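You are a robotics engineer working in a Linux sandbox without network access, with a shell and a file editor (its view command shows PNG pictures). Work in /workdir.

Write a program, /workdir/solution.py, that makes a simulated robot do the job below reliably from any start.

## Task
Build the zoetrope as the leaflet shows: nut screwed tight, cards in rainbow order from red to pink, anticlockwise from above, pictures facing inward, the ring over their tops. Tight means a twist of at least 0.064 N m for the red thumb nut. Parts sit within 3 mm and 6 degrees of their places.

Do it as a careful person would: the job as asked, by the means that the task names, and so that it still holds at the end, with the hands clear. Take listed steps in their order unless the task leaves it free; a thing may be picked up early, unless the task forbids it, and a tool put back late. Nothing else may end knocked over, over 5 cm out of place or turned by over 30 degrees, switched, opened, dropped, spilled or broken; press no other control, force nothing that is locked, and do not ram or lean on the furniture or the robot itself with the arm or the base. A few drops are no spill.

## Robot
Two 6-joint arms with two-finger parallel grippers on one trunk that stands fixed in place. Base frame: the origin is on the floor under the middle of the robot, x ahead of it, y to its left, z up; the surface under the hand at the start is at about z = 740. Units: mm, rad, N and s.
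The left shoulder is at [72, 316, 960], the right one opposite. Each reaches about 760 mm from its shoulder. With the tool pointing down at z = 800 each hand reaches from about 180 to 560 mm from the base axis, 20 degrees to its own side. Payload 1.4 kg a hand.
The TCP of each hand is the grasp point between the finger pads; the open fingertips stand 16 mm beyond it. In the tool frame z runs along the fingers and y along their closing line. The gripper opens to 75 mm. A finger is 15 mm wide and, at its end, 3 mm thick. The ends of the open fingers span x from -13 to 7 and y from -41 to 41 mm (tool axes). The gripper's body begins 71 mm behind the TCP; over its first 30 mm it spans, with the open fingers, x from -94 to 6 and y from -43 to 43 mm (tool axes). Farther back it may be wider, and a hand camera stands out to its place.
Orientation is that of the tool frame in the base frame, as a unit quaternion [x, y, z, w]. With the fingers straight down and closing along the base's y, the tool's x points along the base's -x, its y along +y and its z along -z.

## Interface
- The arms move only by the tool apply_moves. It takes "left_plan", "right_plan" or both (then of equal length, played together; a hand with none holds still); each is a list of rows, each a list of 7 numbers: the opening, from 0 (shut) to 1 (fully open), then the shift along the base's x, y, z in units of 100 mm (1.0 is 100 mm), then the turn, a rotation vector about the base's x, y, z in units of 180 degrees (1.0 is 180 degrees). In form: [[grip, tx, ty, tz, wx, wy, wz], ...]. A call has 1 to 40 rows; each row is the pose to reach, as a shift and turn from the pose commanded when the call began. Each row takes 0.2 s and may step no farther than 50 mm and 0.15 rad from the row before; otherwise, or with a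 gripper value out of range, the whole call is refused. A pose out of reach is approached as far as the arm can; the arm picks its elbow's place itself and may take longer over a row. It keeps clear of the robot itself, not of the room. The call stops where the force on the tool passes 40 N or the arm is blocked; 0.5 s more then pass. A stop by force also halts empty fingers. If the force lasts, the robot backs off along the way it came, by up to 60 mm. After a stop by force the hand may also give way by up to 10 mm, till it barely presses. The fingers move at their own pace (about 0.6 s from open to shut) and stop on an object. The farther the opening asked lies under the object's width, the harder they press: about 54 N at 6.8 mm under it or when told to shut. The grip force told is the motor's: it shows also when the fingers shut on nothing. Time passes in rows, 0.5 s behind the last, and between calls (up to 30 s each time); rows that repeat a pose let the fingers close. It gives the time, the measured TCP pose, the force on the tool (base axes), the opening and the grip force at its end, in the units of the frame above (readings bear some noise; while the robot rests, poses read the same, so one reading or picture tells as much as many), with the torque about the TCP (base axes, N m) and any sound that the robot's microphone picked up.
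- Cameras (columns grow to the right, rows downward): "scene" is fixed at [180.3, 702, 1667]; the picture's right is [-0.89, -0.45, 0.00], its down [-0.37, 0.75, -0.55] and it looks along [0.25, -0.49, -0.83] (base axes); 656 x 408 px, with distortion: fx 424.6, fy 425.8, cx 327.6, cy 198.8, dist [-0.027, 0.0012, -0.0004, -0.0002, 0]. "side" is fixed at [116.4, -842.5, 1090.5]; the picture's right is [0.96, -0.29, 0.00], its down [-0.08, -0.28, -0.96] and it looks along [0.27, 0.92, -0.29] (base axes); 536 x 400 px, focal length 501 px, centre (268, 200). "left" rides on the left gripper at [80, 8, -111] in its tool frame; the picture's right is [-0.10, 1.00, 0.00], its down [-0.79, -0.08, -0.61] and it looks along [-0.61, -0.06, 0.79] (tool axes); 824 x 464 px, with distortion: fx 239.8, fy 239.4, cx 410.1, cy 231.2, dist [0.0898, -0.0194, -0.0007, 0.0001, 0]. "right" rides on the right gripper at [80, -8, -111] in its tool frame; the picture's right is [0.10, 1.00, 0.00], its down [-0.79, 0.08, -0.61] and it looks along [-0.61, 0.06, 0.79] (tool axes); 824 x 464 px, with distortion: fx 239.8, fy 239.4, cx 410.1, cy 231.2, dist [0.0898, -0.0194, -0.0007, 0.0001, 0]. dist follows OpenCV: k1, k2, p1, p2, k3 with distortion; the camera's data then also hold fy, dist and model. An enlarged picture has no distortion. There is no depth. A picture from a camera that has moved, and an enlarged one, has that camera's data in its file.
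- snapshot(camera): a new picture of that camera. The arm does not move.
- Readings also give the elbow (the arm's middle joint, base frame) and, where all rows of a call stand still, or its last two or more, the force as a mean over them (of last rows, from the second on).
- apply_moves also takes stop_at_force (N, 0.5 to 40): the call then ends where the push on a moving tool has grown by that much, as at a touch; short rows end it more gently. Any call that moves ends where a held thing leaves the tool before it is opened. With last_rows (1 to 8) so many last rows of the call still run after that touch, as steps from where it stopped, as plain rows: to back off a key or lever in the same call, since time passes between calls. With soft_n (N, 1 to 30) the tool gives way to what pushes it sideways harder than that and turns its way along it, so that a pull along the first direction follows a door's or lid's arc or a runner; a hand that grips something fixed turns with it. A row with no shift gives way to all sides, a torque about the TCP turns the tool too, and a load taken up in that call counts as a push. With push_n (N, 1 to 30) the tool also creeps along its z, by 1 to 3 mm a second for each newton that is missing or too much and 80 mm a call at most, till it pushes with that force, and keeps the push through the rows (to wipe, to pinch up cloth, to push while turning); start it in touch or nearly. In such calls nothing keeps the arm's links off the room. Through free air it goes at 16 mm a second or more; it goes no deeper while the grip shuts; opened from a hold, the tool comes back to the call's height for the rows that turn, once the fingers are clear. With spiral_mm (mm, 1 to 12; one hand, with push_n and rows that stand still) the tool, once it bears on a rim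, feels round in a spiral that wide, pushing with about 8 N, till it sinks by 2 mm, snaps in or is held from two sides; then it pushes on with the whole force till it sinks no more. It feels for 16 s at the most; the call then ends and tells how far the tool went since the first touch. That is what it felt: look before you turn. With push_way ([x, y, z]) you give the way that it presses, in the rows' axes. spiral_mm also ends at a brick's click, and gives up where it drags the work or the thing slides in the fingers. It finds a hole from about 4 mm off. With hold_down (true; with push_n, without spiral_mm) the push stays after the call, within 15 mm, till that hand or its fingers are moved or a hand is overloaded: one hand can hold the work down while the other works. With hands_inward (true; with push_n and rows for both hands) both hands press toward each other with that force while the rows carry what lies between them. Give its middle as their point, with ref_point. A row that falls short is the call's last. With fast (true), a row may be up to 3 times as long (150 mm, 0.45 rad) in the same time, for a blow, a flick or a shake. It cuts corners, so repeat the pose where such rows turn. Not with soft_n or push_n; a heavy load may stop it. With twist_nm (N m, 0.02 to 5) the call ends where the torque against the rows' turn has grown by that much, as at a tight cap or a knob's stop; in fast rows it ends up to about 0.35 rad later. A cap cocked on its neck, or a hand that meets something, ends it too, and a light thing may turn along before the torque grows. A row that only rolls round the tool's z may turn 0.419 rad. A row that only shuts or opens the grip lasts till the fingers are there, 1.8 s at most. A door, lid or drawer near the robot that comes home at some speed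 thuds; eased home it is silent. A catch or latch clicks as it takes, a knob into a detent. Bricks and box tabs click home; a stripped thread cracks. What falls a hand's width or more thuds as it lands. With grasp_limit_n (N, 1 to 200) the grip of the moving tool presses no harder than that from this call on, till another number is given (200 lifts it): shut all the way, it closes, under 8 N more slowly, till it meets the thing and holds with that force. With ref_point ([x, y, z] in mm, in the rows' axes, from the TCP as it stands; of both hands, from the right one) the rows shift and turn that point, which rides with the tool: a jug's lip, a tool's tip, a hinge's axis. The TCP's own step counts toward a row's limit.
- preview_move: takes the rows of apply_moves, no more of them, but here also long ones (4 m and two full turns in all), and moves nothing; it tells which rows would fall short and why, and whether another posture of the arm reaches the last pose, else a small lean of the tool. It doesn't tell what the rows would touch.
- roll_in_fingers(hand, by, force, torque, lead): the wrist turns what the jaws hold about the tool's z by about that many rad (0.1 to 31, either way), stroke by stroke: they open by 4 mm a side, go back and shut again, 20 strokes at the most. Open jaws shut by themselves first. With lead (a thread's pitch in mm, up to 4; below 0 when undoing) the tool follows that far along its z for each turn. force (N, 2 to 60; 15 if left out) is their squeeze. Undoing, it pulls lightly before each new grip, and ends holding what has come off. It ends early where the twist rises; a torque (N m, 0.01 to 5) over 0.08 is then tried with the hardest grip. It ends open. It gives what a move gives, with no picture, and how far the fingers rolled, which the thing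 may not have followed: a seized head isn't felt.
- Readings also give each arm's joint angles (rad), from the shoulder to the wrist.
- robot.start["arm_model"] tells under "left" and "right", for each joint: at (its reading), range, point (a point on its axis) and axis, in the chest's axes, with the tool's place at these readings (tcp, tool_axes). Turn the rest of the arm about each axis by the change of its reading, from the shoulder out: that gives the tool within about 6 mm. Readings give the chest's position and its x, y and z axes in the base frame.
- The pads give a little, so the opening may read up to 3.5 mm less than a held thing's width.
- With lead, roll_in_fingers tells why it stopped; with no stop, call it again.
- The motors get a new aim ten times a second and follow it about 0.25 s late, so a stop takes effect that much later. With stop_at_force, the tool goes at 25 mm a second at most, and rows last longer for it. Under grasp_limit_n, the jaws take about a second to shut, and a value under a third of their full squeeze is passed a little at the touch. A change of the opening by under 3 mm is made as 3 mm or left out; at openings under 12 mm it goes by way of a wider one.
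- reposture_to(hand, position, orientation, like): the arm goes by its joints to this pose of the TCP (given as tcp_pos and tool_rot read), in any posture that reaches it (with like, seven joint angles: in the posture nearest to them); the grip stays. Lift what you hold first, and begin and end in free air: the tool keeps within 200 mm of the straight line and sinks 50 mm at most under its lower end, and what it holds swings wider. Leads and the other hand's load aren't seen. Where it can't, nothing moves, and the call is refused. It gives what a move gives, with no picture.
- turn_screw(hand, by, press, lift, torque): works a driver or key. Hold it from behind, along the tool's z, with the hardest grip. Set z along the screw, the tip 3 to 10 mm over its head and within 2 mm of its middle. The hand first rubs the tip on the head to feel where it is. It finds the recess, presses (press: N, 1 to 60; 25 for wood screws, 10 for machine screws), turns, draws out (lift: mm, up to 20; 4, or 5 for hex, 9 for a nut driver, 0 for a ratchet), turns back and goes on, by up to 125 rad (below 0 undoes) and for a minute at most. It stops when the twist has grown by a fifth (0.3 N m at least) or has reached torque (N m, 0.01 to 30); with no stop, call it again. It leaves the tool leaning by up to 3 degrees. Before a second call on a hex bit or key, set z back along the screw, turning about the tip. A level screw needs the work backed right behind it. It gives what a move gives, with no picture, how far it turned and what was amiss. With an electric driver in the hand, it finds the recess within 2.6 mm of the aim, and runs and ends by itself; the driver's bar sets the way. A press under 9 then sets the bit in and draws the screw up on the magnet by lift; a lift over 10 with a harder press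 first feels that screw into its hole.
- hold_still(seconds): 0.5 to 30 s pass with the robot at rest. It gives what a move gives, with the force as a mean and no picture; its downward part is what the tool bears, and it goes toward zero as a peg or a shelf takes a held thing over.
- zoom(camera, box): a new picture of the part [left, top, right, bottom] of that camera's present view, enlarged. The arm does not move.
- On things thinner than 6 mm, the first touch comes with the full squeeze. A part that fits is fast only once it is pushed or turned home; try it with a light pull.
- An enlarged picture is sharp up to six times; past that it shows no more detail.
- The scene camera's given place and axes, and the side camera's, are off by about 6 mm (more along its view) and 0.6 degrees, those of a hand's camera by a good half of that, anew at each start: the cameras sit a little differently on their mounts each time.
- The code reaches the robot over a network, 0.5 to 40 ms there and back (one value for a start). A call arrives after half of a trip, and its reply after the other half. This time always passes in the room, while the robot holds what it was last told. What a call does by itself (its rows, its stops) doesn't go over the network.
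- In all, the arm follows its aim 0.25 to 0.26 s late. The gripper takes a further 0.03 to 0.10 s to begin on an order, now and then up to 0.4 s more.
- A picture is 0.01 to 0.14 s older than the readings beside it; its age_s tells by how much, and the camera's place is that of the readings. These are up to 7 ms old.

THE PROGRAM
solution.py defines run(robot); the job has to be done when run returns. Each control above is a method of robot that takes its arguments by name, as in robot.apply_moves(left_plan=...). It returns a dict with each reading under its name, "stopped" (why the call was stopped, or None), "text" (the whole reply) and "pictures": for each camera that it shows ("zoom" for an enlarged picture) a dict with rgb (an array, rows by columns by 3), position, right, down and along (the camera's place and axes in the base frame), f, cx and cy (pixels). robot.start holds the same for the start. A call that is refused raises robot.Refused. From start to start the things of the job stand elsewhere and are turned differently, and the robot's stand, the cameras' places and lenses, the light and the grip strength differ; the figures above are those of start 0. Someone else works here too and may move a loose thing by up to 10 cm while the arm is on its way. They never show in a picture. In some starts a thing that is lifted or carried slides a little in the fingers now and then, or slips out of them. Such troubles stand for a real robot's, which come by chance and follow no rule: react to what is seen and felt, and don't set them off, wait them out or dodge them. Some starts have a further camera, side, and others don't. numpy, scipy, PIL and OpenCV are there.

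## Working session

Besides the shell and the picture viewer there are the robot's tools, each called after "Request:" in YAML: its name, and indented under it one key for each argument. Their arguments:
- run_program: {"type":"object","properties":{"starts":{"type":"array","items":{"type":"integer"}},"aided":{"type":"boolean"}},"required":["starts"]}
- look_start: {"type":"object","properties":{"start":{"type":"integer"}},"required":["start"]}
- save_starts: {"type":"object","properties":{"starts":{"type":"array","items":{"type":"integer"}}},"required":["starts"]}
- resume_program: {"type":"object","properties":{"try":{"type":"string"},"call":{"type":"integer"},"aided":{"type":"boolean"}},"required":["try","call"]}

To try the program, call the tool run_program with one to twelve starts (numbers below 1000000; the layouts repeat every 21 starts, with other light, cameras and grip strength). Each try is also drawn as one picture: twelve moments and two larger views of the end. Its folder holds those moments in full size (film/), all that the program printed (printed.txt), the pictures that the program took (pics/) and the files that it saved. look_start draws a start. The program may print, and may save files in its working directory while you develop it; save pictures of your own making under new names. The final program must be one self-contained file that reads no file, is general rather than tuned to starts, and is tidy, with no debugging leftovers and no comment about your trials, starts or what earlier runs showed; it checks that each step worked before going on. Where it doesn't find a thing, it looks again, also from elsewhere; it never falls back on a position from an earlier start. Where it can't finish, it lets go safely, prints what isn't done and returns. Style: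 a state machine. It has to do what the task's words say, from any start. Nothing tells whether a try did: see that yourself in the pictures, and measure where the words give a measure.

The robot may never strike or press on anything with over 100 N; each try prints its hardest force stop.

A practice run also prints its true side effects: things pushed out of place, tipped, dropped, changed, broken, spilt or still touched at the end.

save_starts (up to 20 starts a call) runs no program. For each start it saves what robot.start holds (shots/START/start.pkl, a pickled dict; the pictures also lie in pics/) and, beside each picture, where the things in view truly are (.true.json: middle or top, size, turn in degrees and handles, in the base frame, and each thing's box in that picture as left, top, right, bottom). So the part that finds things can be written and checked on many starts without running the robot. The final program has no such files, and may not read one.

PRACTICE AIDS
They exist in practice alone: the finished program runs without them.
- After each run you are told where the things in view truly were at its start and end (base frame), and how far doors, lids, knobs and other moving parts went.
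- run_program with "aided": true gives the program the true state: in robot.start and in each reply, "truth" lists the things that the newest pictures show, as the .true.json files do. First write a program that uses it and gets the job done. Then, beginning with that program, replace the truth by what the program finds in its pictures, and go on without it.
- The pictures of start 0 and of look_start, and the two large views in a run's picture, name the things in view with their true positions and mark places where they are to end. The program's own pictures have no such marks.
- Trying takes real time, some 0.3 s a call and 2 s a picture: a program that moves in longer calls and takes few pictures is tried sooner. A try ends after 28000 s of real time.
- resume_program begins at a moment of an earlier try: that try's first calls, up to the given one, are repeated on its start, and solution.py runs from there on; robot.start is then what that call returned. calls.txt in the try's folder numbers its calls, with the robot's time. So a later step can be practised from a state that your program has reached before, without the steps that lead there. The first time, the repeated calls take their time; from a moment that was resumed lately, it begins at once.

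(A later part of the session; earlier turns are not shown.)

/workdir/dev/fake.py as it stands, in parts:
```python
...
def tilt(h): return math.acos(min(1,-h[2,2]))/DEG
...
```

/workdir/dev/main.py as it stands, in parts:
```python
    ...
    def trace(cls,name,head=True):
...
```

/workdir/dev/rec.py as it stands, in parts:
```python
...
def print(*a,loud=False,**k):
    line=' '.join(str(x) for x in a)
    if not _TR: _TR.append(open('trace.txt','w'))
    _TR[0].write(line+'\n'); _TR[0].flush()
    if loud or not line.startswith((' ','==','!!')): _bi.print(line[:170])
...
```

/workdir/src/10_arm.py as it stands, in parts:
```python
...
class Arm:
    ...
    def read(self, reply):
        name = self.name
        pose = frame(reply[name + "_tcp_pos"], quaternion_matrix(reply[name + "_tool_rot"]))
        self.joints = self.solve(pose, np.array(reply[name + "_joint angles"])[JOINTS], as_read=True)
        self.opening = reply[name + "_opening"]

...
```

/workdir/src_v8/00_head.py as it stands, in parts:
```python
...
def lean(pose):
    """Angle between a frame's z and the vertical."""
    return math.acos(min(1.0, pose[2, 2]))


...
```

View /workdir/tmp/m.png

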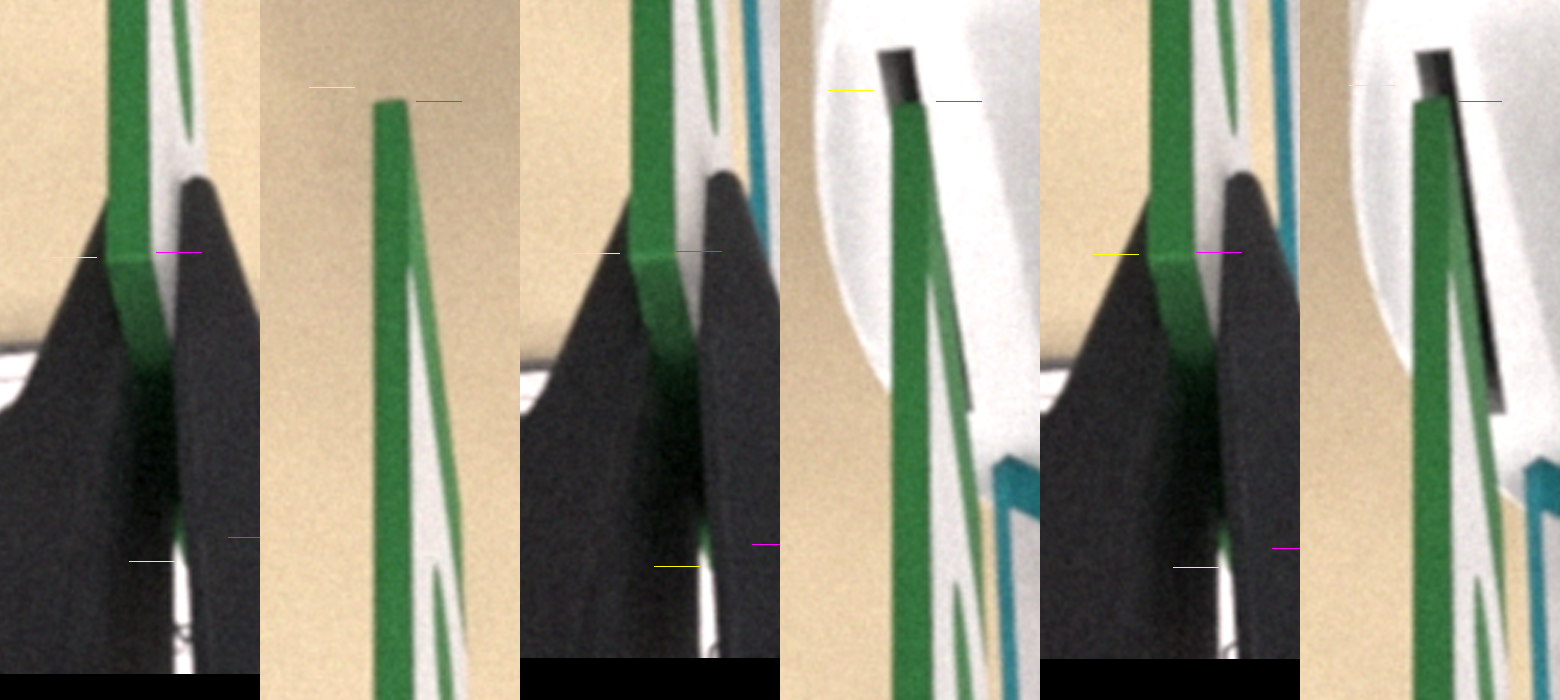

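```bash
cd /workdir; cat > tmp/s80.py <<'E'
import re,glob,numpy as np
np.set_printoptions(precision=1,suppress=True,linewidth=200)
rows=[]
for f in sorted(glob.glob('/workdir/runs/04[2-9]_*/trace.txt')+glob.glob('/workdir/runs/05*/trace.txt')):
    T=open(f).read()
    for m in re.finditer(r'\[(\d+) t=\d+\] pick\(\w+ (\w+) card tilt(\d+) lean(\d+)\)(.*?)(?=take_in|\Z)',T,re.S):
        steps=[[float(x) for x in (a+' '+b).split()] for a,b in re.findall(r'fit look_at_load \w+ step \[(.*?)\] \[(.*?)\]',m[5])]
        if not steps: continue
        S=np.cumsum(steps,0)
        e=re.findall(r'card_corners -> \[([^\]]*)\] lag \[[^\]]*\]\n[^\n]*enter_slot -> (\w+)',m[5])
        seat=re.findall(r'seat_card[^\n]*\n[^\n]*card_corners -> \[([^\]]*)\] lag \[([^\]]*)\]',m[5])
        z=np.mean([float(x) for x in seat[0][0].split()][2::3]) if seat else np.nan
        rows.append((f.split('/')[-2],m[1],m[2],int(m[3]),int(m[4]),S[0],S[-1],[x[1] for x in e],z))
for t in (0,12,24):
    A=np.array([[abs(r[6][0]),r[6][2],r[6][4],r[8]] for r in rows if r[3]==t]); print(t,len(A),'\n',np.nanpercentile(A,[2,10,50,90,98],axis=0).T)
for r in rows:
    if np.hypot(r[6][0],r[6][2])>3.5 or len(r[7])>1: print(*r[:5],r[5][[0,2,4]],r[6][[0,2,4]],r[7],'seat z %.1f'%r[8])
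E
python3 tmp/s80.py
```

```text
0 144 
 [[  0.    0.1   0.7   2.    3. ]
 [ -6.   -3.8  -0.9   0.5   1.1]
 [ -0.7  -0.4   0.    0.6   1.1]
 [-19.4 -19.  -18.5 -17.6 -17.1]]
12 61 
 [[  0.    0.2   1.2   3.2   4.5]
 [ -4.9  -3.3  -0.6   1.    1.9]
 [ -1.2  -0.5   0.1   0.4   0.5]
 [-18.8 -18.6 -18.1 -17.2 -16.8]]
24 28 
 [[  0.1   0.4   1.2   4.3   5.7]
 [ -4.3  -3.   -0.4   1.    1.6]
 [ -3.6  -0.8  -0.2   0.6   0.9]
 [-18.8 -18.4 -17.8 -15.1  -7.9]]
042_start29 553 red 0 0 [ 0.1 -3.7 -0.4] [ 0.1 -3.9 -0.3] ['True'] seat z nan
042_start44 331 blue 0 0 [-1.6 -4.3 -0.6] [-1.7 -4.3 -0.4] ['True'] seat z nan
042_start44 365 teal 0 3 [-0.7 -6.1 -0.8] [-0.8 -5.9 -0.7] ['True'] seat z nan
042_start44 404 green 24 3 [ 1.6 -4.9 -0.6] [ 1.3 -4.8 -0.6] ['True'] seat z nan
042_start53 374 teal 12 3 [-2.  -3.5  0.7] [-1.6 -3.3  0.4] ['True'] seat z nan
042_start53 406 green 0 3 [ 0.2 -5.1  1.6] [ 0.4 -4.9  1.4] ['True'] seat z nan
042_start53 489 purple 0 3 [ 0.1 -4.1  0.3] [-0.2 -3.8  0.6] ['True'] seat z nan
042_start53 527 pink 12 0 [ 1.1 -1.3 -1.4] [ -6.8   9.9 -20.8] [] seat z nan
042_start59 526 purple 0 3 [-1.3  1.1 -0.1] [-1.3  1.1 -0.2] ['False', 'True'] seat z nan
045_start30 383 teal 24 3 [-0.2 -0.1  0.4] [ 0.2 -0.1  0.3] ['False', 'True'] seat z -18.3
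045_start30 662 orange 24 0 [-2.9 -1.1 -0. ] [-0.9 -3.9 -6.7] ['False', 'True'] seat z -7.5
045_start39 349 blue 12 0 [ 2.  -2.7 -0.4] [ 2.2 -3.  -0.5] ['True'] seat z -18.3
045_start39 435 green 24 3 [ 3.2 -0.9 -0.7] [ 3.5 -1.  -0.7] ['True'] seat z -17.4
045_start39 537 purple 0 0 [-2.9 -3.3  0.4] [-2.9 -3.4  0.2] ['True'] seat z -19.0
045_start39 623 red 0 0 [-0.7 -5.4  0.2] [-0.7 -5.5  0.1] ['True'] seat z -18.6
045_start39 652 orange 12 0 [ 3.  -4.7 -0.5] [ 3.  -4.9 -0.4] ['True'] seat z -17.7
045_start74 488 yellow 12 0 [-1.6 -3.5  0.4] [-1.6 -3.5  0.3] ['True'] seat z -18.1
045_start74 609 red 12 0 [-1.9 -2.9  0.4] [-1.9 -3.1  0.3] ['True'] seat z -18.0
046_start33 605 orange 12 0 [-0.6 -4.8 -0.5] [-0.6 -4.8 -0.7] ['True'] seat z -17.4
046_start35 531 pink 0 0 [ 1.  -2.2  0.3] [ 0.8 -2.   0.6] ['False', 'True'] seat z -17.9
046_start35 622 orange 12 0 [-1.   2.   1.3] [-4.  -2.2  0.2] ['True'] seat z -17.6
046_start40 454 purple 0 0 [-0.6 -7.4 -0.4] [-0.6 -7.7 -0.5] ['True'] seat z -18.9
046_start40 493 pink 0 0 [ 0.5 -3.9 -0.9] [ 0.5 -4.  -0.8] ['True'] seat z -18.3
046_start40 525 red 12 0 [-0.6 -3.6  0.2] [-0.6 -3.7  0.2] ['True'] seat z -18.4
047_start24 447 teal 0 0 [-0.  -6.3  1.4] [ 0.4 -6.   1.3] ['True'] seat z -18.5
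047_start24 474 green 0 0 [ 0.2 -8.3  1.6] [ 0.3 -8.6  1.8] ['True'] seat z -19.0
047_start24 580 pink 0 0 [-0.1 -5.3 -0.4] [-0.2 -5.4 -0.4] ['True'] seat z -18.5
047_start24 607 red 12 0 [-0.8 -7.8 -1.1] [-1.  -7.9 -1.2] ['True'] seat z -18.6
047_start26 355 teal 0 0 [ 0.4 -2.1 -0.1] [ 0.6 -2.4 -0.1] ['False', 'False', 'True'] seat z -19.1
047_start28 415 teal 0 3 [ 2.5 -2.8 -0. ] [ 2.4 -2.7  0.2] ['True'] seat z -18.2
047_start28 459 green 24 3 [ 6.1  1.6 -1. ] [ 6.3  1.7 -0.9] ['True'] seat z -17.2
047_start28 530 purple 0 3 [-3.3 -2.4  0.4] [-3.4 -2.5  0.3] ['True'] seat z -18.5
047_start57 477 purple 24 0 [ 2.9  0.2 -0.5] [ 5.1 -1.7  0.7] ['True'] seat z -18.9
048_start42 438 purple 12 0 [ 3.6  0.4 -0.7] [ 3.7  0.4 -0.6] ['True'] seat z -17.7
048_start42 536 orange 0 0 [-0.7 -4.5  0.1] [-0.7 -4.6 -0.1] ['True'] seat z -18.2
048_start50 338 blue 0 0 [-0.7 -4.3 -1.1] [-1.9 -5.1  1.1] ['True'] seat z -18.6
048_start50 470 yellow 0 0 [-4.5 -1.8 -0.1] [-4.8 -2.1 -0.3] ['True'] seat z -18.5
048_start50 605 orange 24 0 [ 4.1 -2.6 -0.4] [ 4.2 -2.4 -0.2] ['True'] seat z -17.9
048_start51 343 blue 0 0 [-1.3 -4.2 -1.7] [-1.4 -4.  -1.8] ['True'] seat z -19.0
048_start65 397 green 24 3 [ 0.7 -2.2 -0.9] [ 0.4 -2.  -0.8] ['False', 'True'] seat z -14.2
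048_start65 457 yellow 0 0 [-0.3 -4.8  1. ] [-0.2 -4.8  0.9] ['True'] seat z -19.0
048_start80 573 orange 0 3 [ 1.4 -3.6  0.1] [ 1.4 -3.7 -0.2] ['True'] seat z -17.0
050_start48 442 purple 12 0 [ 3.6 -1.3 -0.2] [ 4.6 -2.3 -0.1] ['True'] seat z -18.3
050_start49 667 orange 12 0 [ 1.7 -3.3 -0.2] [ 1.8 -3.4 -0.2] ['True'] seat z -17.0
050_start67 375 green 0 3 [-2.2 -3.2  0.1] [-2.2 -3.2 -0.1] ['True'] seat z -18.7
050_start80 448 green 24 3 [ 5.2 -4.5  1. ] [ 4.6 -3.8  0.7] ['True'] seat z -8.4
050_start95 407 teal 12 3 [-2.8 -2.4  0.4] [-2.9 -2.4  0.1] ['True'] seat z -18.8
050_start95 644 orange 12 3 [-2.7 -1.9  0.4] [-2.6 -1.9  0.3] ['False', 'True'] seat z -18.3
```

```bash
cd /workdir && wc -l src/*
```

```text
   131 src/00_head.py
   353 src/10_arm.py
   274 src/20_picture.py
   151 src/25_shapes.py
   211 src/30_chart.py
   138 src/40_calibration.py
   281 src/50_bench.py
   323 src/55_hands.py
   257 src/58_workshop.py
   604 src/60_job.py
  2723 total
```

```bash
cd /workdir && cat src/60_job.py
```

```text
# ---------------------------------------------------------------- the job

STROKE = 104 * DEG
# Level offsets of further tries at a fit.
SEARCH = [(0, 0), (0, 0), (1.2, 0), (-1.2, 0), (0, 1.2), (0, -1.2), (2.2, 0), (-2.2, 0)]
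TROUBLES_PER_PART = 8


class Job:
    """The state machine. Each state does one step, checks it and names the next state."""

    def __init__(self, robot):
        self.shop = Workshop([Arm(robot, "left"), Arm(robot, "right")])
        self.state, self.troubles = "survey", collections.Counter()
        self.arm, self.grasp, self.let_go, self.rack_place, self.homes = None, None, None, None, {}
        self.tight, self.centred = False, False

    def run(self):
        while self.state != "done":
            try:
                self.state = getattr(self, self.state)()
            except MISHAPS as trouble:
                print(f"{self.state}: {trouble}")
                self.troubles[len(self.shop.stack)] += 1
                self.state = "recover" if self.setbacks < TROUBLES_PER_PART else "give_up"

    @property
    def setbacks(self):
        """How many steps have failed with the stack as it is now."""
        return self.troubles[len(self.shop.stack)]

    def due(self):
        """The state that the build has come to."""
        shop, count = self.shop, len(self.shop.stack)
        if not count:
            return "survey"
        if self.let_go:
            return "find_part"
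        if shop.off_site() or shop.holder(shop.part("stand")):
            return "place_stand"
        if count < 5:
            return ("mount_collar", "mount_turntable", "mount_collar", "start_nut")[count - 1]
        if not self.tight:
            return "reach_nut"
        if shop.waiting_cards():
            return "take_card"
        if shop.loose("ring"):
            return "return_rack" if self.strayed_racks() and self.setbacks < 3 else "fit_ring"
        if not self.centred:
            return "lift_ring"
        return "return_rack" if self.strayed_racks() else "finish"

    # -- beginning, mishaps and end

    def survey(self):
        self.shop.survey((0, 7, -7, 4, -4, 10, -10, 2)[self.setbacks] * DEG)
        return "place_stand"

    def withdraw(self):
        """Notes what a hand has lost, and brings the hands out of touch."""
        for arm in self.shop.arms:
            if arm.load:
                arm.set_grip(0)
                arm.load.move_to(arm.pose @ arm.hold)
                if not grips(arm, arm.load):
                    self.let_go, arm.load = arm.load, None
            if arm.way_out is not None:
                if not arm.load:
                    arm.set_grip(max(arm.grip, arm.opening + 12))
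                arm.back_out()
                arm.way_out = None

    def recover(self):
        """Looks for what was missed, and after a second setback at everything."""
        shop = self.shop
        self.withdraw()
        if self.setbacks == 2 and shop.stack and not self.let_go:
            shop.unseen += [thing for thing in [shop.anchor] + shop.loose(*MOUNTING_TILTS) if not shop.holder(thing)]
        while shop.unseen:
            shop.find_again(shop.unseen.pop(0))
        return self.due()

    def find_part(self):
        """Looks for a part that has left the fingers: on its seat, in its rack, then on the table."""
        shop, thing = self.shop, self.let_go
        lost_at, self.arm = level(thing.pose, TABLE), shop.free_arm(shop.axis(0))
        if thing.name != "stand":
            shop.view(self.arm, self.arm.bearing(shop.axis(0)) + 4 * DEG * (-1) ** self.setbacks,
                      self.arm.distance(shop.axis(0)) - 40, 935, 5 * DEG)
        if thing.name == "stand" or not self.take_in(thing):
            if thing.colour:
                self.find_card(thing)
            else:
                thing.move_to(lost_at)
                shop.find_again(thing)
        self.let_go = None
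        return self.due()

    def find_card(self, card):
        shop = self.shop
        card.pose = self.rack_place[0].pose @ self.rack_place[1]
        grasps = shop.card_grasps(card)
        if grasps:
            shop.travel(grasps[0].arm, grasps[0].stations(card.pose)[0], grasps[0].opening)
        if not grasps or shop.standing_card(grasps[0].arm, card, *IN_RACK) is None:
            raise Trouble(f"the {card.label} stands neither in its slot nor in its rack")
        card.join(*self.rack_place)

    def check_part(self):
        if not self.take_in(self.let_go):
            raise Trouble(f"the {self.let_go.label} is not on its seat")
        self.let_go = None
        return self.due()

    def take_in(self, thing):
        """Adds a part to the stack if it is next in turn and is seen on its seat. Tells whether it was."""
        shop, count = self.shop, len(self.shop.stack)
        if thing.colour:
            return self.card_stands(thing)
        if thing.name == "ring":
            return not shop.waiting_cards() and self.ring_lies()
        if thing.name != ("collar", "turntable", "collar", "nut")[count - 1]:
            return False
        if thing.name != "turntable":
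            shop.look_at_stack(self.arm)
        seat = SPINDLE_SEATS[count - 1]
        height = self.height_on_spindle(thing, seat + 7 * (thing.name == "nut"))
        if height is None or (abs(height - seat) > 7 and thing.name != "nut"):
            return False
        thing.join(shop.part("stand"), frame((height if thing.name == "nut" else seat) * UP))
        return True

    def height_on_spindle(self, thing, guess):
        """The height over the table at which a part is seen on the spindle, or None."""
        thing.pose, slack = upright(*self.shop.axis(guess)), 0.3 + thing.kind.outer / 40
        fit = Fit(self.shop.close_up(self.arm, thing), thing.pose, thing.kind.outlines,
                  (slack, slack, 6, 0.002, 0.002, 1e-4), 5, 0.006)
        return guess + fit.step[2] if fit.share > 0.35 else None

    def give_up(self):
        print(f"Not done: the step '{self.due()}' and those after it.")
        for action in (self.withdraw, self.shop.set_aside, self.clear_hands):
            try:
                action()
            except MISHAPS as trouble:
                print(f"give_up: {trouble}")
        return "done"

    def clear_hands(self):
        for arm in self.shop.arms:
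            self.shop.park(arm)

    def finish(self):
        self.clear_hands()
        print("The zoetrope is built.")
        return "done"

    # -- stand, collars and turntable

    def place_stand(self):
        """Carries the stand to a site that both hands reach."""
        shop, stand = self.shop, self.shop.part("stand")
        shop.set_aside(stand)
        if not shop.holder(stand):
            shop.choose_site()
            for thing in shop.loose(*MOUNTING_TILTS):
                for _ in range(3):
                    if apart(thing.place, shop.site) < thing.kind.outer + stand.kind.outer + 16:
                        shop.bring(thing)
            if not shop.off_site():
                return self.due()
            grasp = shop.reaching(shop.takings(stand, stand.resting), shop.site, 20, shop.obstacles(shop.stack))
            if not grasp:
                raise Trouble("no hand can carry the stand")
            shop.pick(grasp)
        shop.put(shop.holder(stand), shop.site)
        if shop.off_site():
            raise Trouble("the stand is not at its site")
        return self.due()

    def mount_collar(self):
        return self.slide_on(self.shop.loose("collar")[0])

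    def mount_turntable(self):
        """Parts that the turntable would hinder the hands from taking are moved before it goes on."""
        shop, turntable = self.shop, self.shop.part("turntable")
        if not shop.holder(turntable):
            shop.set_aside()
            for thing in shop.loose("collar", "nut", "ring"):
                if apart(thing.place, shop.axis(0)) < thing.kind.outer + 170:
                    shop.prepare(thing)
        return self.slide_on(turntable)

    def approach(self, thing, seat, height):
        """Fetches a part and brings it over the spindle, turned so that the hand can take it down. Returns that turn."""
        shop = self.shop
        self.arm = arm = shop.fetch(thing)
        pose = shop.setting(arm, thing, arm.hold, shop.axis(seat), height - seat, shop.obstacles(shop.stack))
        if pose is None:
            shop.set_aside()
            raise Trouble(f"the {thing.label} does not reach its seat as it is held")
        shop.travel(arm, raised(pose, height - seat) @ inverse(arm.hold))
        return heading(pose[:3, 0])

    def hover(self, yaw, height, offset):
        """Centres the load over the spindle at a height, by looks at both."""
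        shop, arm = self.shop, self.arm
        hiding = arm.load.name == "turntable"
        if hiding:
            self.look_past_load(yaw)
        for _ in range(5):
            shop.look_at_load(arm)
            (shop.peek if hiding else shop.confirm)(arm, shop.anchor)
            pose = upright(*(shop.axis(height) + (*offset, 0)), yaw)
            miss = difference(arm.pose @ arm.hold, pose)
            if math.hypot(*miss[:2]) < 0.5 and abs(miss[2]) < 2:
                break
            arm.settle(pose @ inverse(arm.hold), 0.5)
        arm.way_out = raised(arm.aimed, 5)

    def look_past_load(self, yaw):
        """Takes the load aside for a look at the stand, and back over it."""
        shop, arm = self.shop, self.arm
        shop.look_at_load(arm)
        aside = min((raised(arm.aimed, 8) @ frame((0, side, 0)) for side in (-110, 110)),
                    key=lambda pose: arm.distance(pose[:3, 3]))
        shop.travel(arm, arm.tool(arm.within_reach(aside, arm.aim)))
        shop.look_at_stack(arm)
        shop.travel(arm, upright(*shop.axis(SPINDLE_TIP + 13), yaw) @ inverse(arm.hold))

    def slide_on(self, thing):
        """Puts a collar or the turntable on the spindle and lets it down to its seat."""
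        seat = SPINDLE_SEATS[len(self.shop.stack) - 1]
        yaw = self.approach(thing, seat, SPINDLE_TIP + 13)
        for offset in SEARCH:
            self.hover(yaw, SPINDLE_TIP + 5, offset)
            if self.let_down(seat + 3):
                return self.leave_load()
            self.arm.back_out(6.0)
        raise Trouble(f"the {thing.label} does not go onto the spindle")

    def let_down(self, height):
        """Lowers the load along the spindle in growing steps. Tells whether nothing held it up."""
        arm, free = self.arm, self.arm.held_up
        for step in (12, 6, 12, 25, 25, 25):
            rest = (arm.pose @ arm.hold)[2, 3] - self.shop.axis(height)[2]
            if rest > 1.5:
                arm.move_by(-min(step, rest) * UP, 4.0 if step < 20 else 8.0)
            if arm.held_up - free > 4.5:
                return rest - min(step, rest) + arm.held_up - free < 5
        return True

    def leave_load(self):
        self.let_go = self.arm.load
        self.shop.release(self.arm)
        return "check_part"

    # -- the nut

    def start_nut(self):
        """Presses the nut on the spindle's tip and turns it, until a light pull shows that the thread has taken."""
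        shop, nut = self.shop, self.shop.part("nut")
        self.arm = arm = shop.fetch(nut)
        yaw = arm.bearing(shop.axis(0)) - heading(-inverse(arm.hold)[:3, 0])
        shop.travel(arm, upright(*shop.axis(SPINDLE_TIP + 14), yaw + 60 * DEG) @ inverse(arm.hold))
        for offset in SEARCH:
            self.hover(yaw + 60 * DEG, SPINDLE_TIP + 3, offset)
            free = arm.held_up
            arm.move_by((shop.axis(SPINDLE_TIP - 7) - (arm.pose @ arm.hold)[:3, 3])[2] * UP, 2.5)
            arm.swivel(upright(*(arm.aimed @ arm.hold)[:3, 3], yaw), arm.hold, 60 * DEG, -STROKE, 0.11)
            arm.move_by(12 * UP, 3.0)
            if self.thread_holds(free):
                arm.move_by(-9 * UP, 3.0)
                arm.load = None
                nut.join(shop.part("stand"), frame((SPINDLE_TIP - 4) * UP))
                shop.look_at_stack(arm)
                return "tighten_nut"
        raise Trouble("the nut does not take the thread")

    def thread_holds(self, free):
        """Whether the nut is still down on the spindle after the pull, which may have raised the whole stack.

        If that cannot be seen, it goes by whether the hand is drawn down.
        """
        shop, arm, nut = self.shop, self.arm, self.arm.load
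        with contextlib.suppress(Trouble):
            shop.look_at_load(arm)
        picture = shop.close_up(arm, shop.part("turntable"))
        hanging = upright(*(nut.place - (SPINDLE_TIP - 2 - TURNTABLE_SEAT) * UP))
        fit = Fit(picture.screened_by([nut]), hanging, turntable_outlines, (4, 4, 6, 0.03, 0.03, 1e-4), 8)
        if fit.share < WELL_SEEN:
            return arm.held_up - free < -2.3
        return carry(inverse(fit.pose), nut.place)[2] < SPINDLE_TIP - 0.5 - TURNTABLE_SEAT

    def nut_height(self):
        shop, nut = self.shop, self.shop.part("nut")
        shop.look_at_stack(self.arm)
        height = self.height_on_spindle(nut, nut.place[2] - shop.axis(0)[2])
        if height is None:
            raise Trouble("the nut is not seen on the spindle")
        nut.join(shop.part("stand"), frame(height * UP))
        return height

    def reach_nut(self):
        """Brings the open fingers round the nut on the spindle."""
        shop, nut = self.shop, self.shop.part("nut")
        self.arm = arm = shop.nearest_arms(nut.place)[0]
        shop.travel(arm, backed(pinch(nut.place + nut.kind.floor * UP, arm.bearing(nut.place), 0), nut), span(nut))
        self.nut_height()
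        arm.way_out = arm.aimed
        arm.steer(pinch(nut.place + nut.kind.floor * UP, arm.bearing(nut.place), 0))
        return "tighten_nut"

    def stroke(self, angle):
        """Takes a new grip on the nut and turns it clockwise. Tells how much of the angle the twist cut off."""
        arm, nut = self.arm, self.shop.part("nut")
        axis, hold = upright(*nut.place, arm.bearing(nut.place)), inverse(pinch(nut.kind.floor * UP, 0, 0))

        def roll(pose):
            return wrap(heading(-pose[:3, 0]) - arm.bearing(nut.place))

        arm.way_out = backed(arm.pose, nut)
        arm.set_grip(nut.kind.width + 10)
        arm.swivel(axis, hold, roll(arm.aimed), STROKE, 0.4, fast=True)
        arm.way_out = backed(arm.pose, nut)
        arm.set_grip(0, grasp_limit_n=15)
        self.shop.check_width(arm, nut)
        twist = {"twist_nm": 0.15} if angle > STROKE else {}
        stopped = arm.swivel(raised(axis, -3.5), hold, STROKE, STROKE - angle, 0.12, **twist)
        rest = roll(arm.pose) - (STROKE - angle)
        arm.way_out = backed(arm.pose, nut)
        arm.set_grip(nut.kind.width + 10)
        return rest if stopped else 0.0

    def tighten_nut(self):
        """Screws the nut down until, twice running, it resists or turns the whole stand, and then a little farther.

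        Either sign takes twice the twist that the task asks for.
        """
        turntable, signs = self.shop.part("turntable"), 0
        for _ in range(24):
            yaw = heading(turntable.pose[:3, 0])
            rest = self.stroke(2 * STROKE)
            seated = self.nut_height() < NUT_SEAT + 1.5
            followed = abs(wrap(yaw - heading(turntable.pose[:3, 0]), 45 * DEG)) > 4 * DEG
            signs = signs + 1 if seated and (followed or rest > (STROKE if signs else 0)) else 0
            if signs == 2:
                self.stroke(30 * DEG)
                self.tight = True
                self.shop.part("nut").join(self.shop.part("stand"), frame(NUT_SEAT * UP))
                self.arm.back_out()
                self.shop.look_at_stack(self.arm)
                return "take_card"
        raise Trouble("the nut does not come tight")

    # -- the cards

    def take_card(self):
        shop, cards = self.shop, self.shop.waiting_cards()
        if shop.holder(cards[0]):
            return "regrip_card" if self.grasp.slipped or self.setbacks > 1 else "insert_card"
        choices = [shop.card_grasps(card) for card in cards]
        if not all(choices):
            return "haul_rack"
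        if len(cards) == len(RAINBOW):
            shop.first_slot = 0
            shop.first_slot = max(range(8), key=lambda index: shop.served_in_a_row(choices, index * math.pi / 4))
        self.grasp = shop.serving(choices[0])
        if not self.grasp:
            return "spin_turntable"
        rack = cards[0].group[0]
        self.rack_place = rack, inverse(rack.pose) @ cards[0].pose
        shop.pick(self.grasp)
        return "insert_card"

    def regrip_card(self):
        arm = self.grasp.arm
        self.shop.regrip(self.grasp, self.shop.room_for_load(arm, arm.hold, self.grasp.hold))
        return "insert_card"

    def insert_card(self):
        """Brings the held card over its slot from outside and enters it."""
        shop, card = self.shop, self.shop.waiting_cards()[0]
        self.arm = arm = shop.holder(card)
        for offset in (0, 0, 0.6, -0.6, 1.2, -1.2):
            shop.travel(arm, card_tool(shop.mouth(card), arm.hold, 2.5, -25, 20, CARD_DIP))
            self.look_at_card()
            arm.way_out = card_tool(shop.mouth(card), arm.hold, 2.5, 0, 12, CARD_DIP)
            arm.steer(arm.way_out, 6.0)
            if (self.aim_card(card, offset) and self.enter_slot(card)) or not self.lift_card():
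                return "seat_card"
        raise Trouble(f"the {card.label} does not go into its slot")

    def look_at_card(self):
        """Measures the held card and the slots."""
        self.shop.look_at_load(self.arm)
        if self.grasp.slipped:
            raise Trouble(f"the {self.grasp.thing.label} has slid in the fingers")
        self.shop.look_at_stack(self.arm)

    def card_corners(self, card):
        """The lower corners of the held card in its slot's frame, that on the camera's side first."""
        near = math.copysign(CARD_SIZE[0] / 2, self.arm.hold[0, 0])
        return carry(inverse(self.shop.mouth(card)) @ self.arm.pose @ self.arm.hold, [(near, 0, 0), (-near, 0, 0)])

    def aim_card(self, card, offset):
        """Brings the card's lowest corner just over the slot, until a new look agrees. Tells whether it hangs free."""
        shop, arm = self.shop, self.arm
        for _ in range(6):
            arm.steer(card_tool(shop.mouth(card), arm.hold, 2.5, offset, 3.5, CARD_DIP))
            if arm.held_up > 2.8:
                return False
            self.look_at_card()
            x, y, z = self.card_corners(card)[0]
            if abs(y - offset) < 0.35 and abs(CARD_SIZE[0] / 2 - abs(x) - 2.5) < 1.2 and abs(z - 3.5) < 1.5:
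                break
        return True

    def enter_slot(self, card):
        """Dips the corner in, runs it against the slot's end, which gives way, and stands the card up there.

        Tells whether both corners are in.
        """
        shop, arm, turntable = self.shop, self.arm, self.shop.part("turntable")
        way = math.copysign(DEG, arm.hold[0, 0])
        arm.move_by(-(self.card_corners(card)[0, 2] + 3.5) * UP, 2.0)
        steps = [(1.2, 0, -3.5, 8), (0, 0, -3.5, 8), (0, 1, -3.5, 8), (0, 1.5, -5, 6.3), (0, 2, -6.8, 4.5),
                 (0, 2.3, -8.4, 2.5), (0, 2.5, -10, 0.5)]
        arm.play(arm.following(card_tool(shop.mouth(card, spin * way), arm.hold, along, 0, height, dip * DEG)
                               for along, spin, height, dip in steps for _ in range(2)))
        turntable.move_to(turntable.pose @ upright(0, 0, 0, 2 * way))
        shop.look_at_stack(arm)
        corners = self.card_corners(card)
        return (corners[:, 2].max() < -4.7 and abs(corners[0, 1]) < 2 and abs(corners[:, 0].mean()) < 4.5
                and arm.held_up < 3.5)

    def lift_card(self):
        """Lifts the card off its slot. Tells whether it came free: a stack that rises with it is set down again."""
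        arm, down = self.arm, self.arm.aimed
        arm.way_out = raised(down, 24)
        arm.back_out(5.0)
        if self.shop.look(arm, self.shop.anchor):
            return True
        arm.move(down, 3.0)
        self.shop.look_at_stack(arm)
        return False

    def seat_card(self):
        """Pushes the entered card to the bottom, with a new grip if it binds, and lets it go in any case."""
        arm, card = self.arm, self.arm.load
        with contextlib.suppress(Trouble):
            for _ in range(3):
                arm.move(card_tool(self.shop.mouth(card), arm.hold, 0, 0, -SLOT_DEPTH - 5, 0), 3.0)
                down = self.card_corners(card)[:, 2].max() < 4.5 - SLOT_DEPTH
                arm.move_by(4 * UP)
                if down:
                    break
                arm.set_grip(8)
                arm.set_grip(0)
        return self.leave_load()

    def card_stands(self, card):
        """Adds a card to the stack if it is seen at the bottom of its slot. Tells whether it was."""
        shop = self.shop
        shop.look_at_stack(self.arm)
        seat = shop.slot_of(card) @ frame(-SLOT_DEPTH * UP)
        card.pose = shop.part("turntable").pose @ seat
        seen = shop.standing_card(self.arm, card, *IN_SLOT)
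        if seen is None or seen[2, 3] - card.place[2] > 3.5:
            return False
        card.join(shop.part("turntable"), seat)
        return True

    def spin_turntable(self):
        """Turns the turntable by a standing card so that the next slots come within reach."""
        shop, turntable = self.shop, self.shop.part("turntable")
        choices, spins = [shop.card_grasps(card) for card in shop.waiting_cards()[:4]], np.arange(-180, 181, 15) * DEG
        counts = [shop.served_in_a_row(choices, spin) for spin in spins]
        ranks = sorted(((min(counts[max(0, i - 1):i + 2]) + counts[i], -abs(spin), spin)
                        for i, spin in enumerate(spins) if counts[i]), reverse=True)
        handles = [grasp for card in shop.stack if card.colour for grasp in shop.card_grasps(card)]
        for share, (_, _, spin), grasp in itertools.product((1, 0.5), ranks, handles):
            in_tool = grasp.hold @ inverse(grasp.thing.pose) @ turntable.pose
            arc = [turntable.pose @ upright(0, 0, 0, angle) @ inverse(in_tool) for angle in np.linspace(0, share * spin, 8)]
            if shop.workable(grasp.arm, arc + [backed(arc[-1], grasp.thing)], 14, shop.obstacles(shop.stack)):
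                self.spin_by(grasp, share * spin)
                return "take_card"
        raise Trouble("no card can turn the turntable")

    def spin_by(self, grasp, spin):
        shop, arm, card, turntable = self.shop, grasp.arm, grasp.thing, self.shop.part("turntable")
        shop.close_on(grasp, 20)
        axis, arm.way_out = level(turntable.pose), None
        try:
            arm.swivel(axis, inverse(arm.aimed) @ axis, 0, spin, 0.07)
        finally:
            done = heading((arm.pose @ grasp.hold)[:3, 0]) - heading(card.pose[:3, 0])
            turntable.move_to(turntable.pose @ upright(0, 0, 0, done))
            arm.way_out = backed(arm.pose, card)
        arm.set_grip(span(card) - 4)
        arm.back_out()
        shop.look_at_stack(arm)

    # -- racks that are too far

    def haul_rack(self):
        shop = self.shop
        rack = next(card.group[0] for card in shop.waiting_cards() if not shop.card_grasps(card))
        if not shop.draw_rack(rack, self.homes.setdefault(rack, rack.pose)):
            shop.make_room(rack)
        elif not all(map(shop.card_grasps, rack.group[1:])):
            raise Trouble("the rack is still too far")
        return "take_card"

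    def strayed_racks(self):
        """The racks that are far from their places, and that a push across their length brings nearer."""
        return [rack for rack, home in self.homes.items() if apart(rack.place, home[:3, 3]) > RACK_LEEWAY
                and abs(carry(inverse(rack.pose), home[:3, 3])[1]) > 10]

    def return_rack(self):
        """Pushes an emptied rack back to where it stood."""
        shop, rack = self.shop, self.strayed_racks()[0]
        arm = shop.nearest_arms(rack.place)[0]
        push = next(shop.pushes(arm, rack.pose, self.homes[rack], shop.obstacles([rack]), PUSH_PLAYS), None)
        if push is None:
            raise Trouble("the rack cannot be pushed back")
        shop.push(arm, rack, push)
        if rack in self.strayed_racks():
            raise Trouble("the rack is not back in its place")
        return self.due()

    # -- the ring

    def fit_ring(self):
        """Lowers the ring until it rests with the cards' tops in its groove, and shifts it until it is centred."""
        yaw, arm = self.approach(self.shop.part("ring"), RING_SEAT, CARD_TOP + 18), self.arm
        for offset in 2 * np.array(SEARCH):
            self.hover(yaw, CARD_TOP + 5, offset)
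            self.touch_down()
            miss = self.ring_miss()
            if self.ring_is_down(miss):
                break
            arm.back_out(6.0)
        else:
            raise Trouble("the ring does not go over the cards")
        for _ in range(5):
            if miss is None or math.hypot(*miss[:2]) < 0.9:
                break
            rested = shifted(arm.aimed, -miss * (1, 1, 0))
            arm.move(raised(rested, 7), 3.0)
            arm.move(rested, 2.0)
            miss = self.ring_miss()
        return self.leave_load()

    def touch_down(self):
        """Lowers the load until something holds it up, and leaves a light push on it."""
        arm = self.arm
        for step in (10, *[3] * 7):
            arm.move_by(-step * UP, 2.5)
            if arm.held_up > 4:
                return arm.move_by((arm.held_up - 2.5) * UP, 2.0)
        raise Trouble(f"nothing bears the {arm.load.label}")

    def ring_miss(self):
        """How far the resting ring is from its seat, or None. The nut's depth is taken from the ring's, which is better seen."""
        shop, ring, nut = self.shop, self.shop.part("ring"), self.shop.part("nut")
        shop.look_at_stack(self.arm)
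        picture = shop.close_up(self.arm, ring)
        fit = Fit(picture, ring.pose, ring_outlines, (4, 4, 4, 0.03, 0.03, 1e-4), 4)
        if fit.share < WELL_SEEN:
            return None
        ring.pose, height = fit.pose, fit.pose[2, 3] - shop.axis(RING_SEAT)[2]
        middle = Fit(picture.screened_by(shop.things, nut), raised(nut.pose, height), nut_outlines,
                     (5, 5, 1e-3, 1e-3, 1e-3, 1e-4), 5)
        return np.r_[ring.place[:2] - middle.pose[:2, 3], height]

    def ring_is_down(self, miss):
        return miss is not None and miss[2] < 4 and lean(self.shop.part("ring").pose) < 3 * DEG

    def ring_lies(self):
        """Adds the ring to the stack if it is seen on the cards, and notes whether it is centred. Tells whether it was seen."""
        ring, stand = self.shop.part("ring"), self.shop.part("stand")
        ring.pose = upright(*self.shop.axis(RING_SEAT))
        miss = self.ring_miss()
        if miss is not None:
            leeway = 1.8 + 0.2 * self.troubles[len(stand.group) + 1]
            self.centred = self.ring_is_down(miss) and math.hypot(*miss[:2]) < leeway
            ring.join(stand, inverse(stand.pose) @ ring.pose)
        return miss is not None

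    def lift_ring(self):
        """Takes the ring off again, as it does not lie evenly."""
        shop, ring = self.shop, self.shop.part("ring")
        self.troubles[len(shop.stack)] += 1
        grasp = next(shop.distinct_grasps(shop.nearest_arms(ring.place), ring, level(ring.pose), MOUNTING_TILTS["ring"],
                                          shop.obstacles(shop.stack)), None)
        if grasp is None or self.setbacks >= TROUBLES_PER_PART:
            raise Trouble("the ring does not lie evenly on the cards")
        shop.pick(grasp)
        return "fit_ring"


def run(robot):
    Job(robot).run()
```

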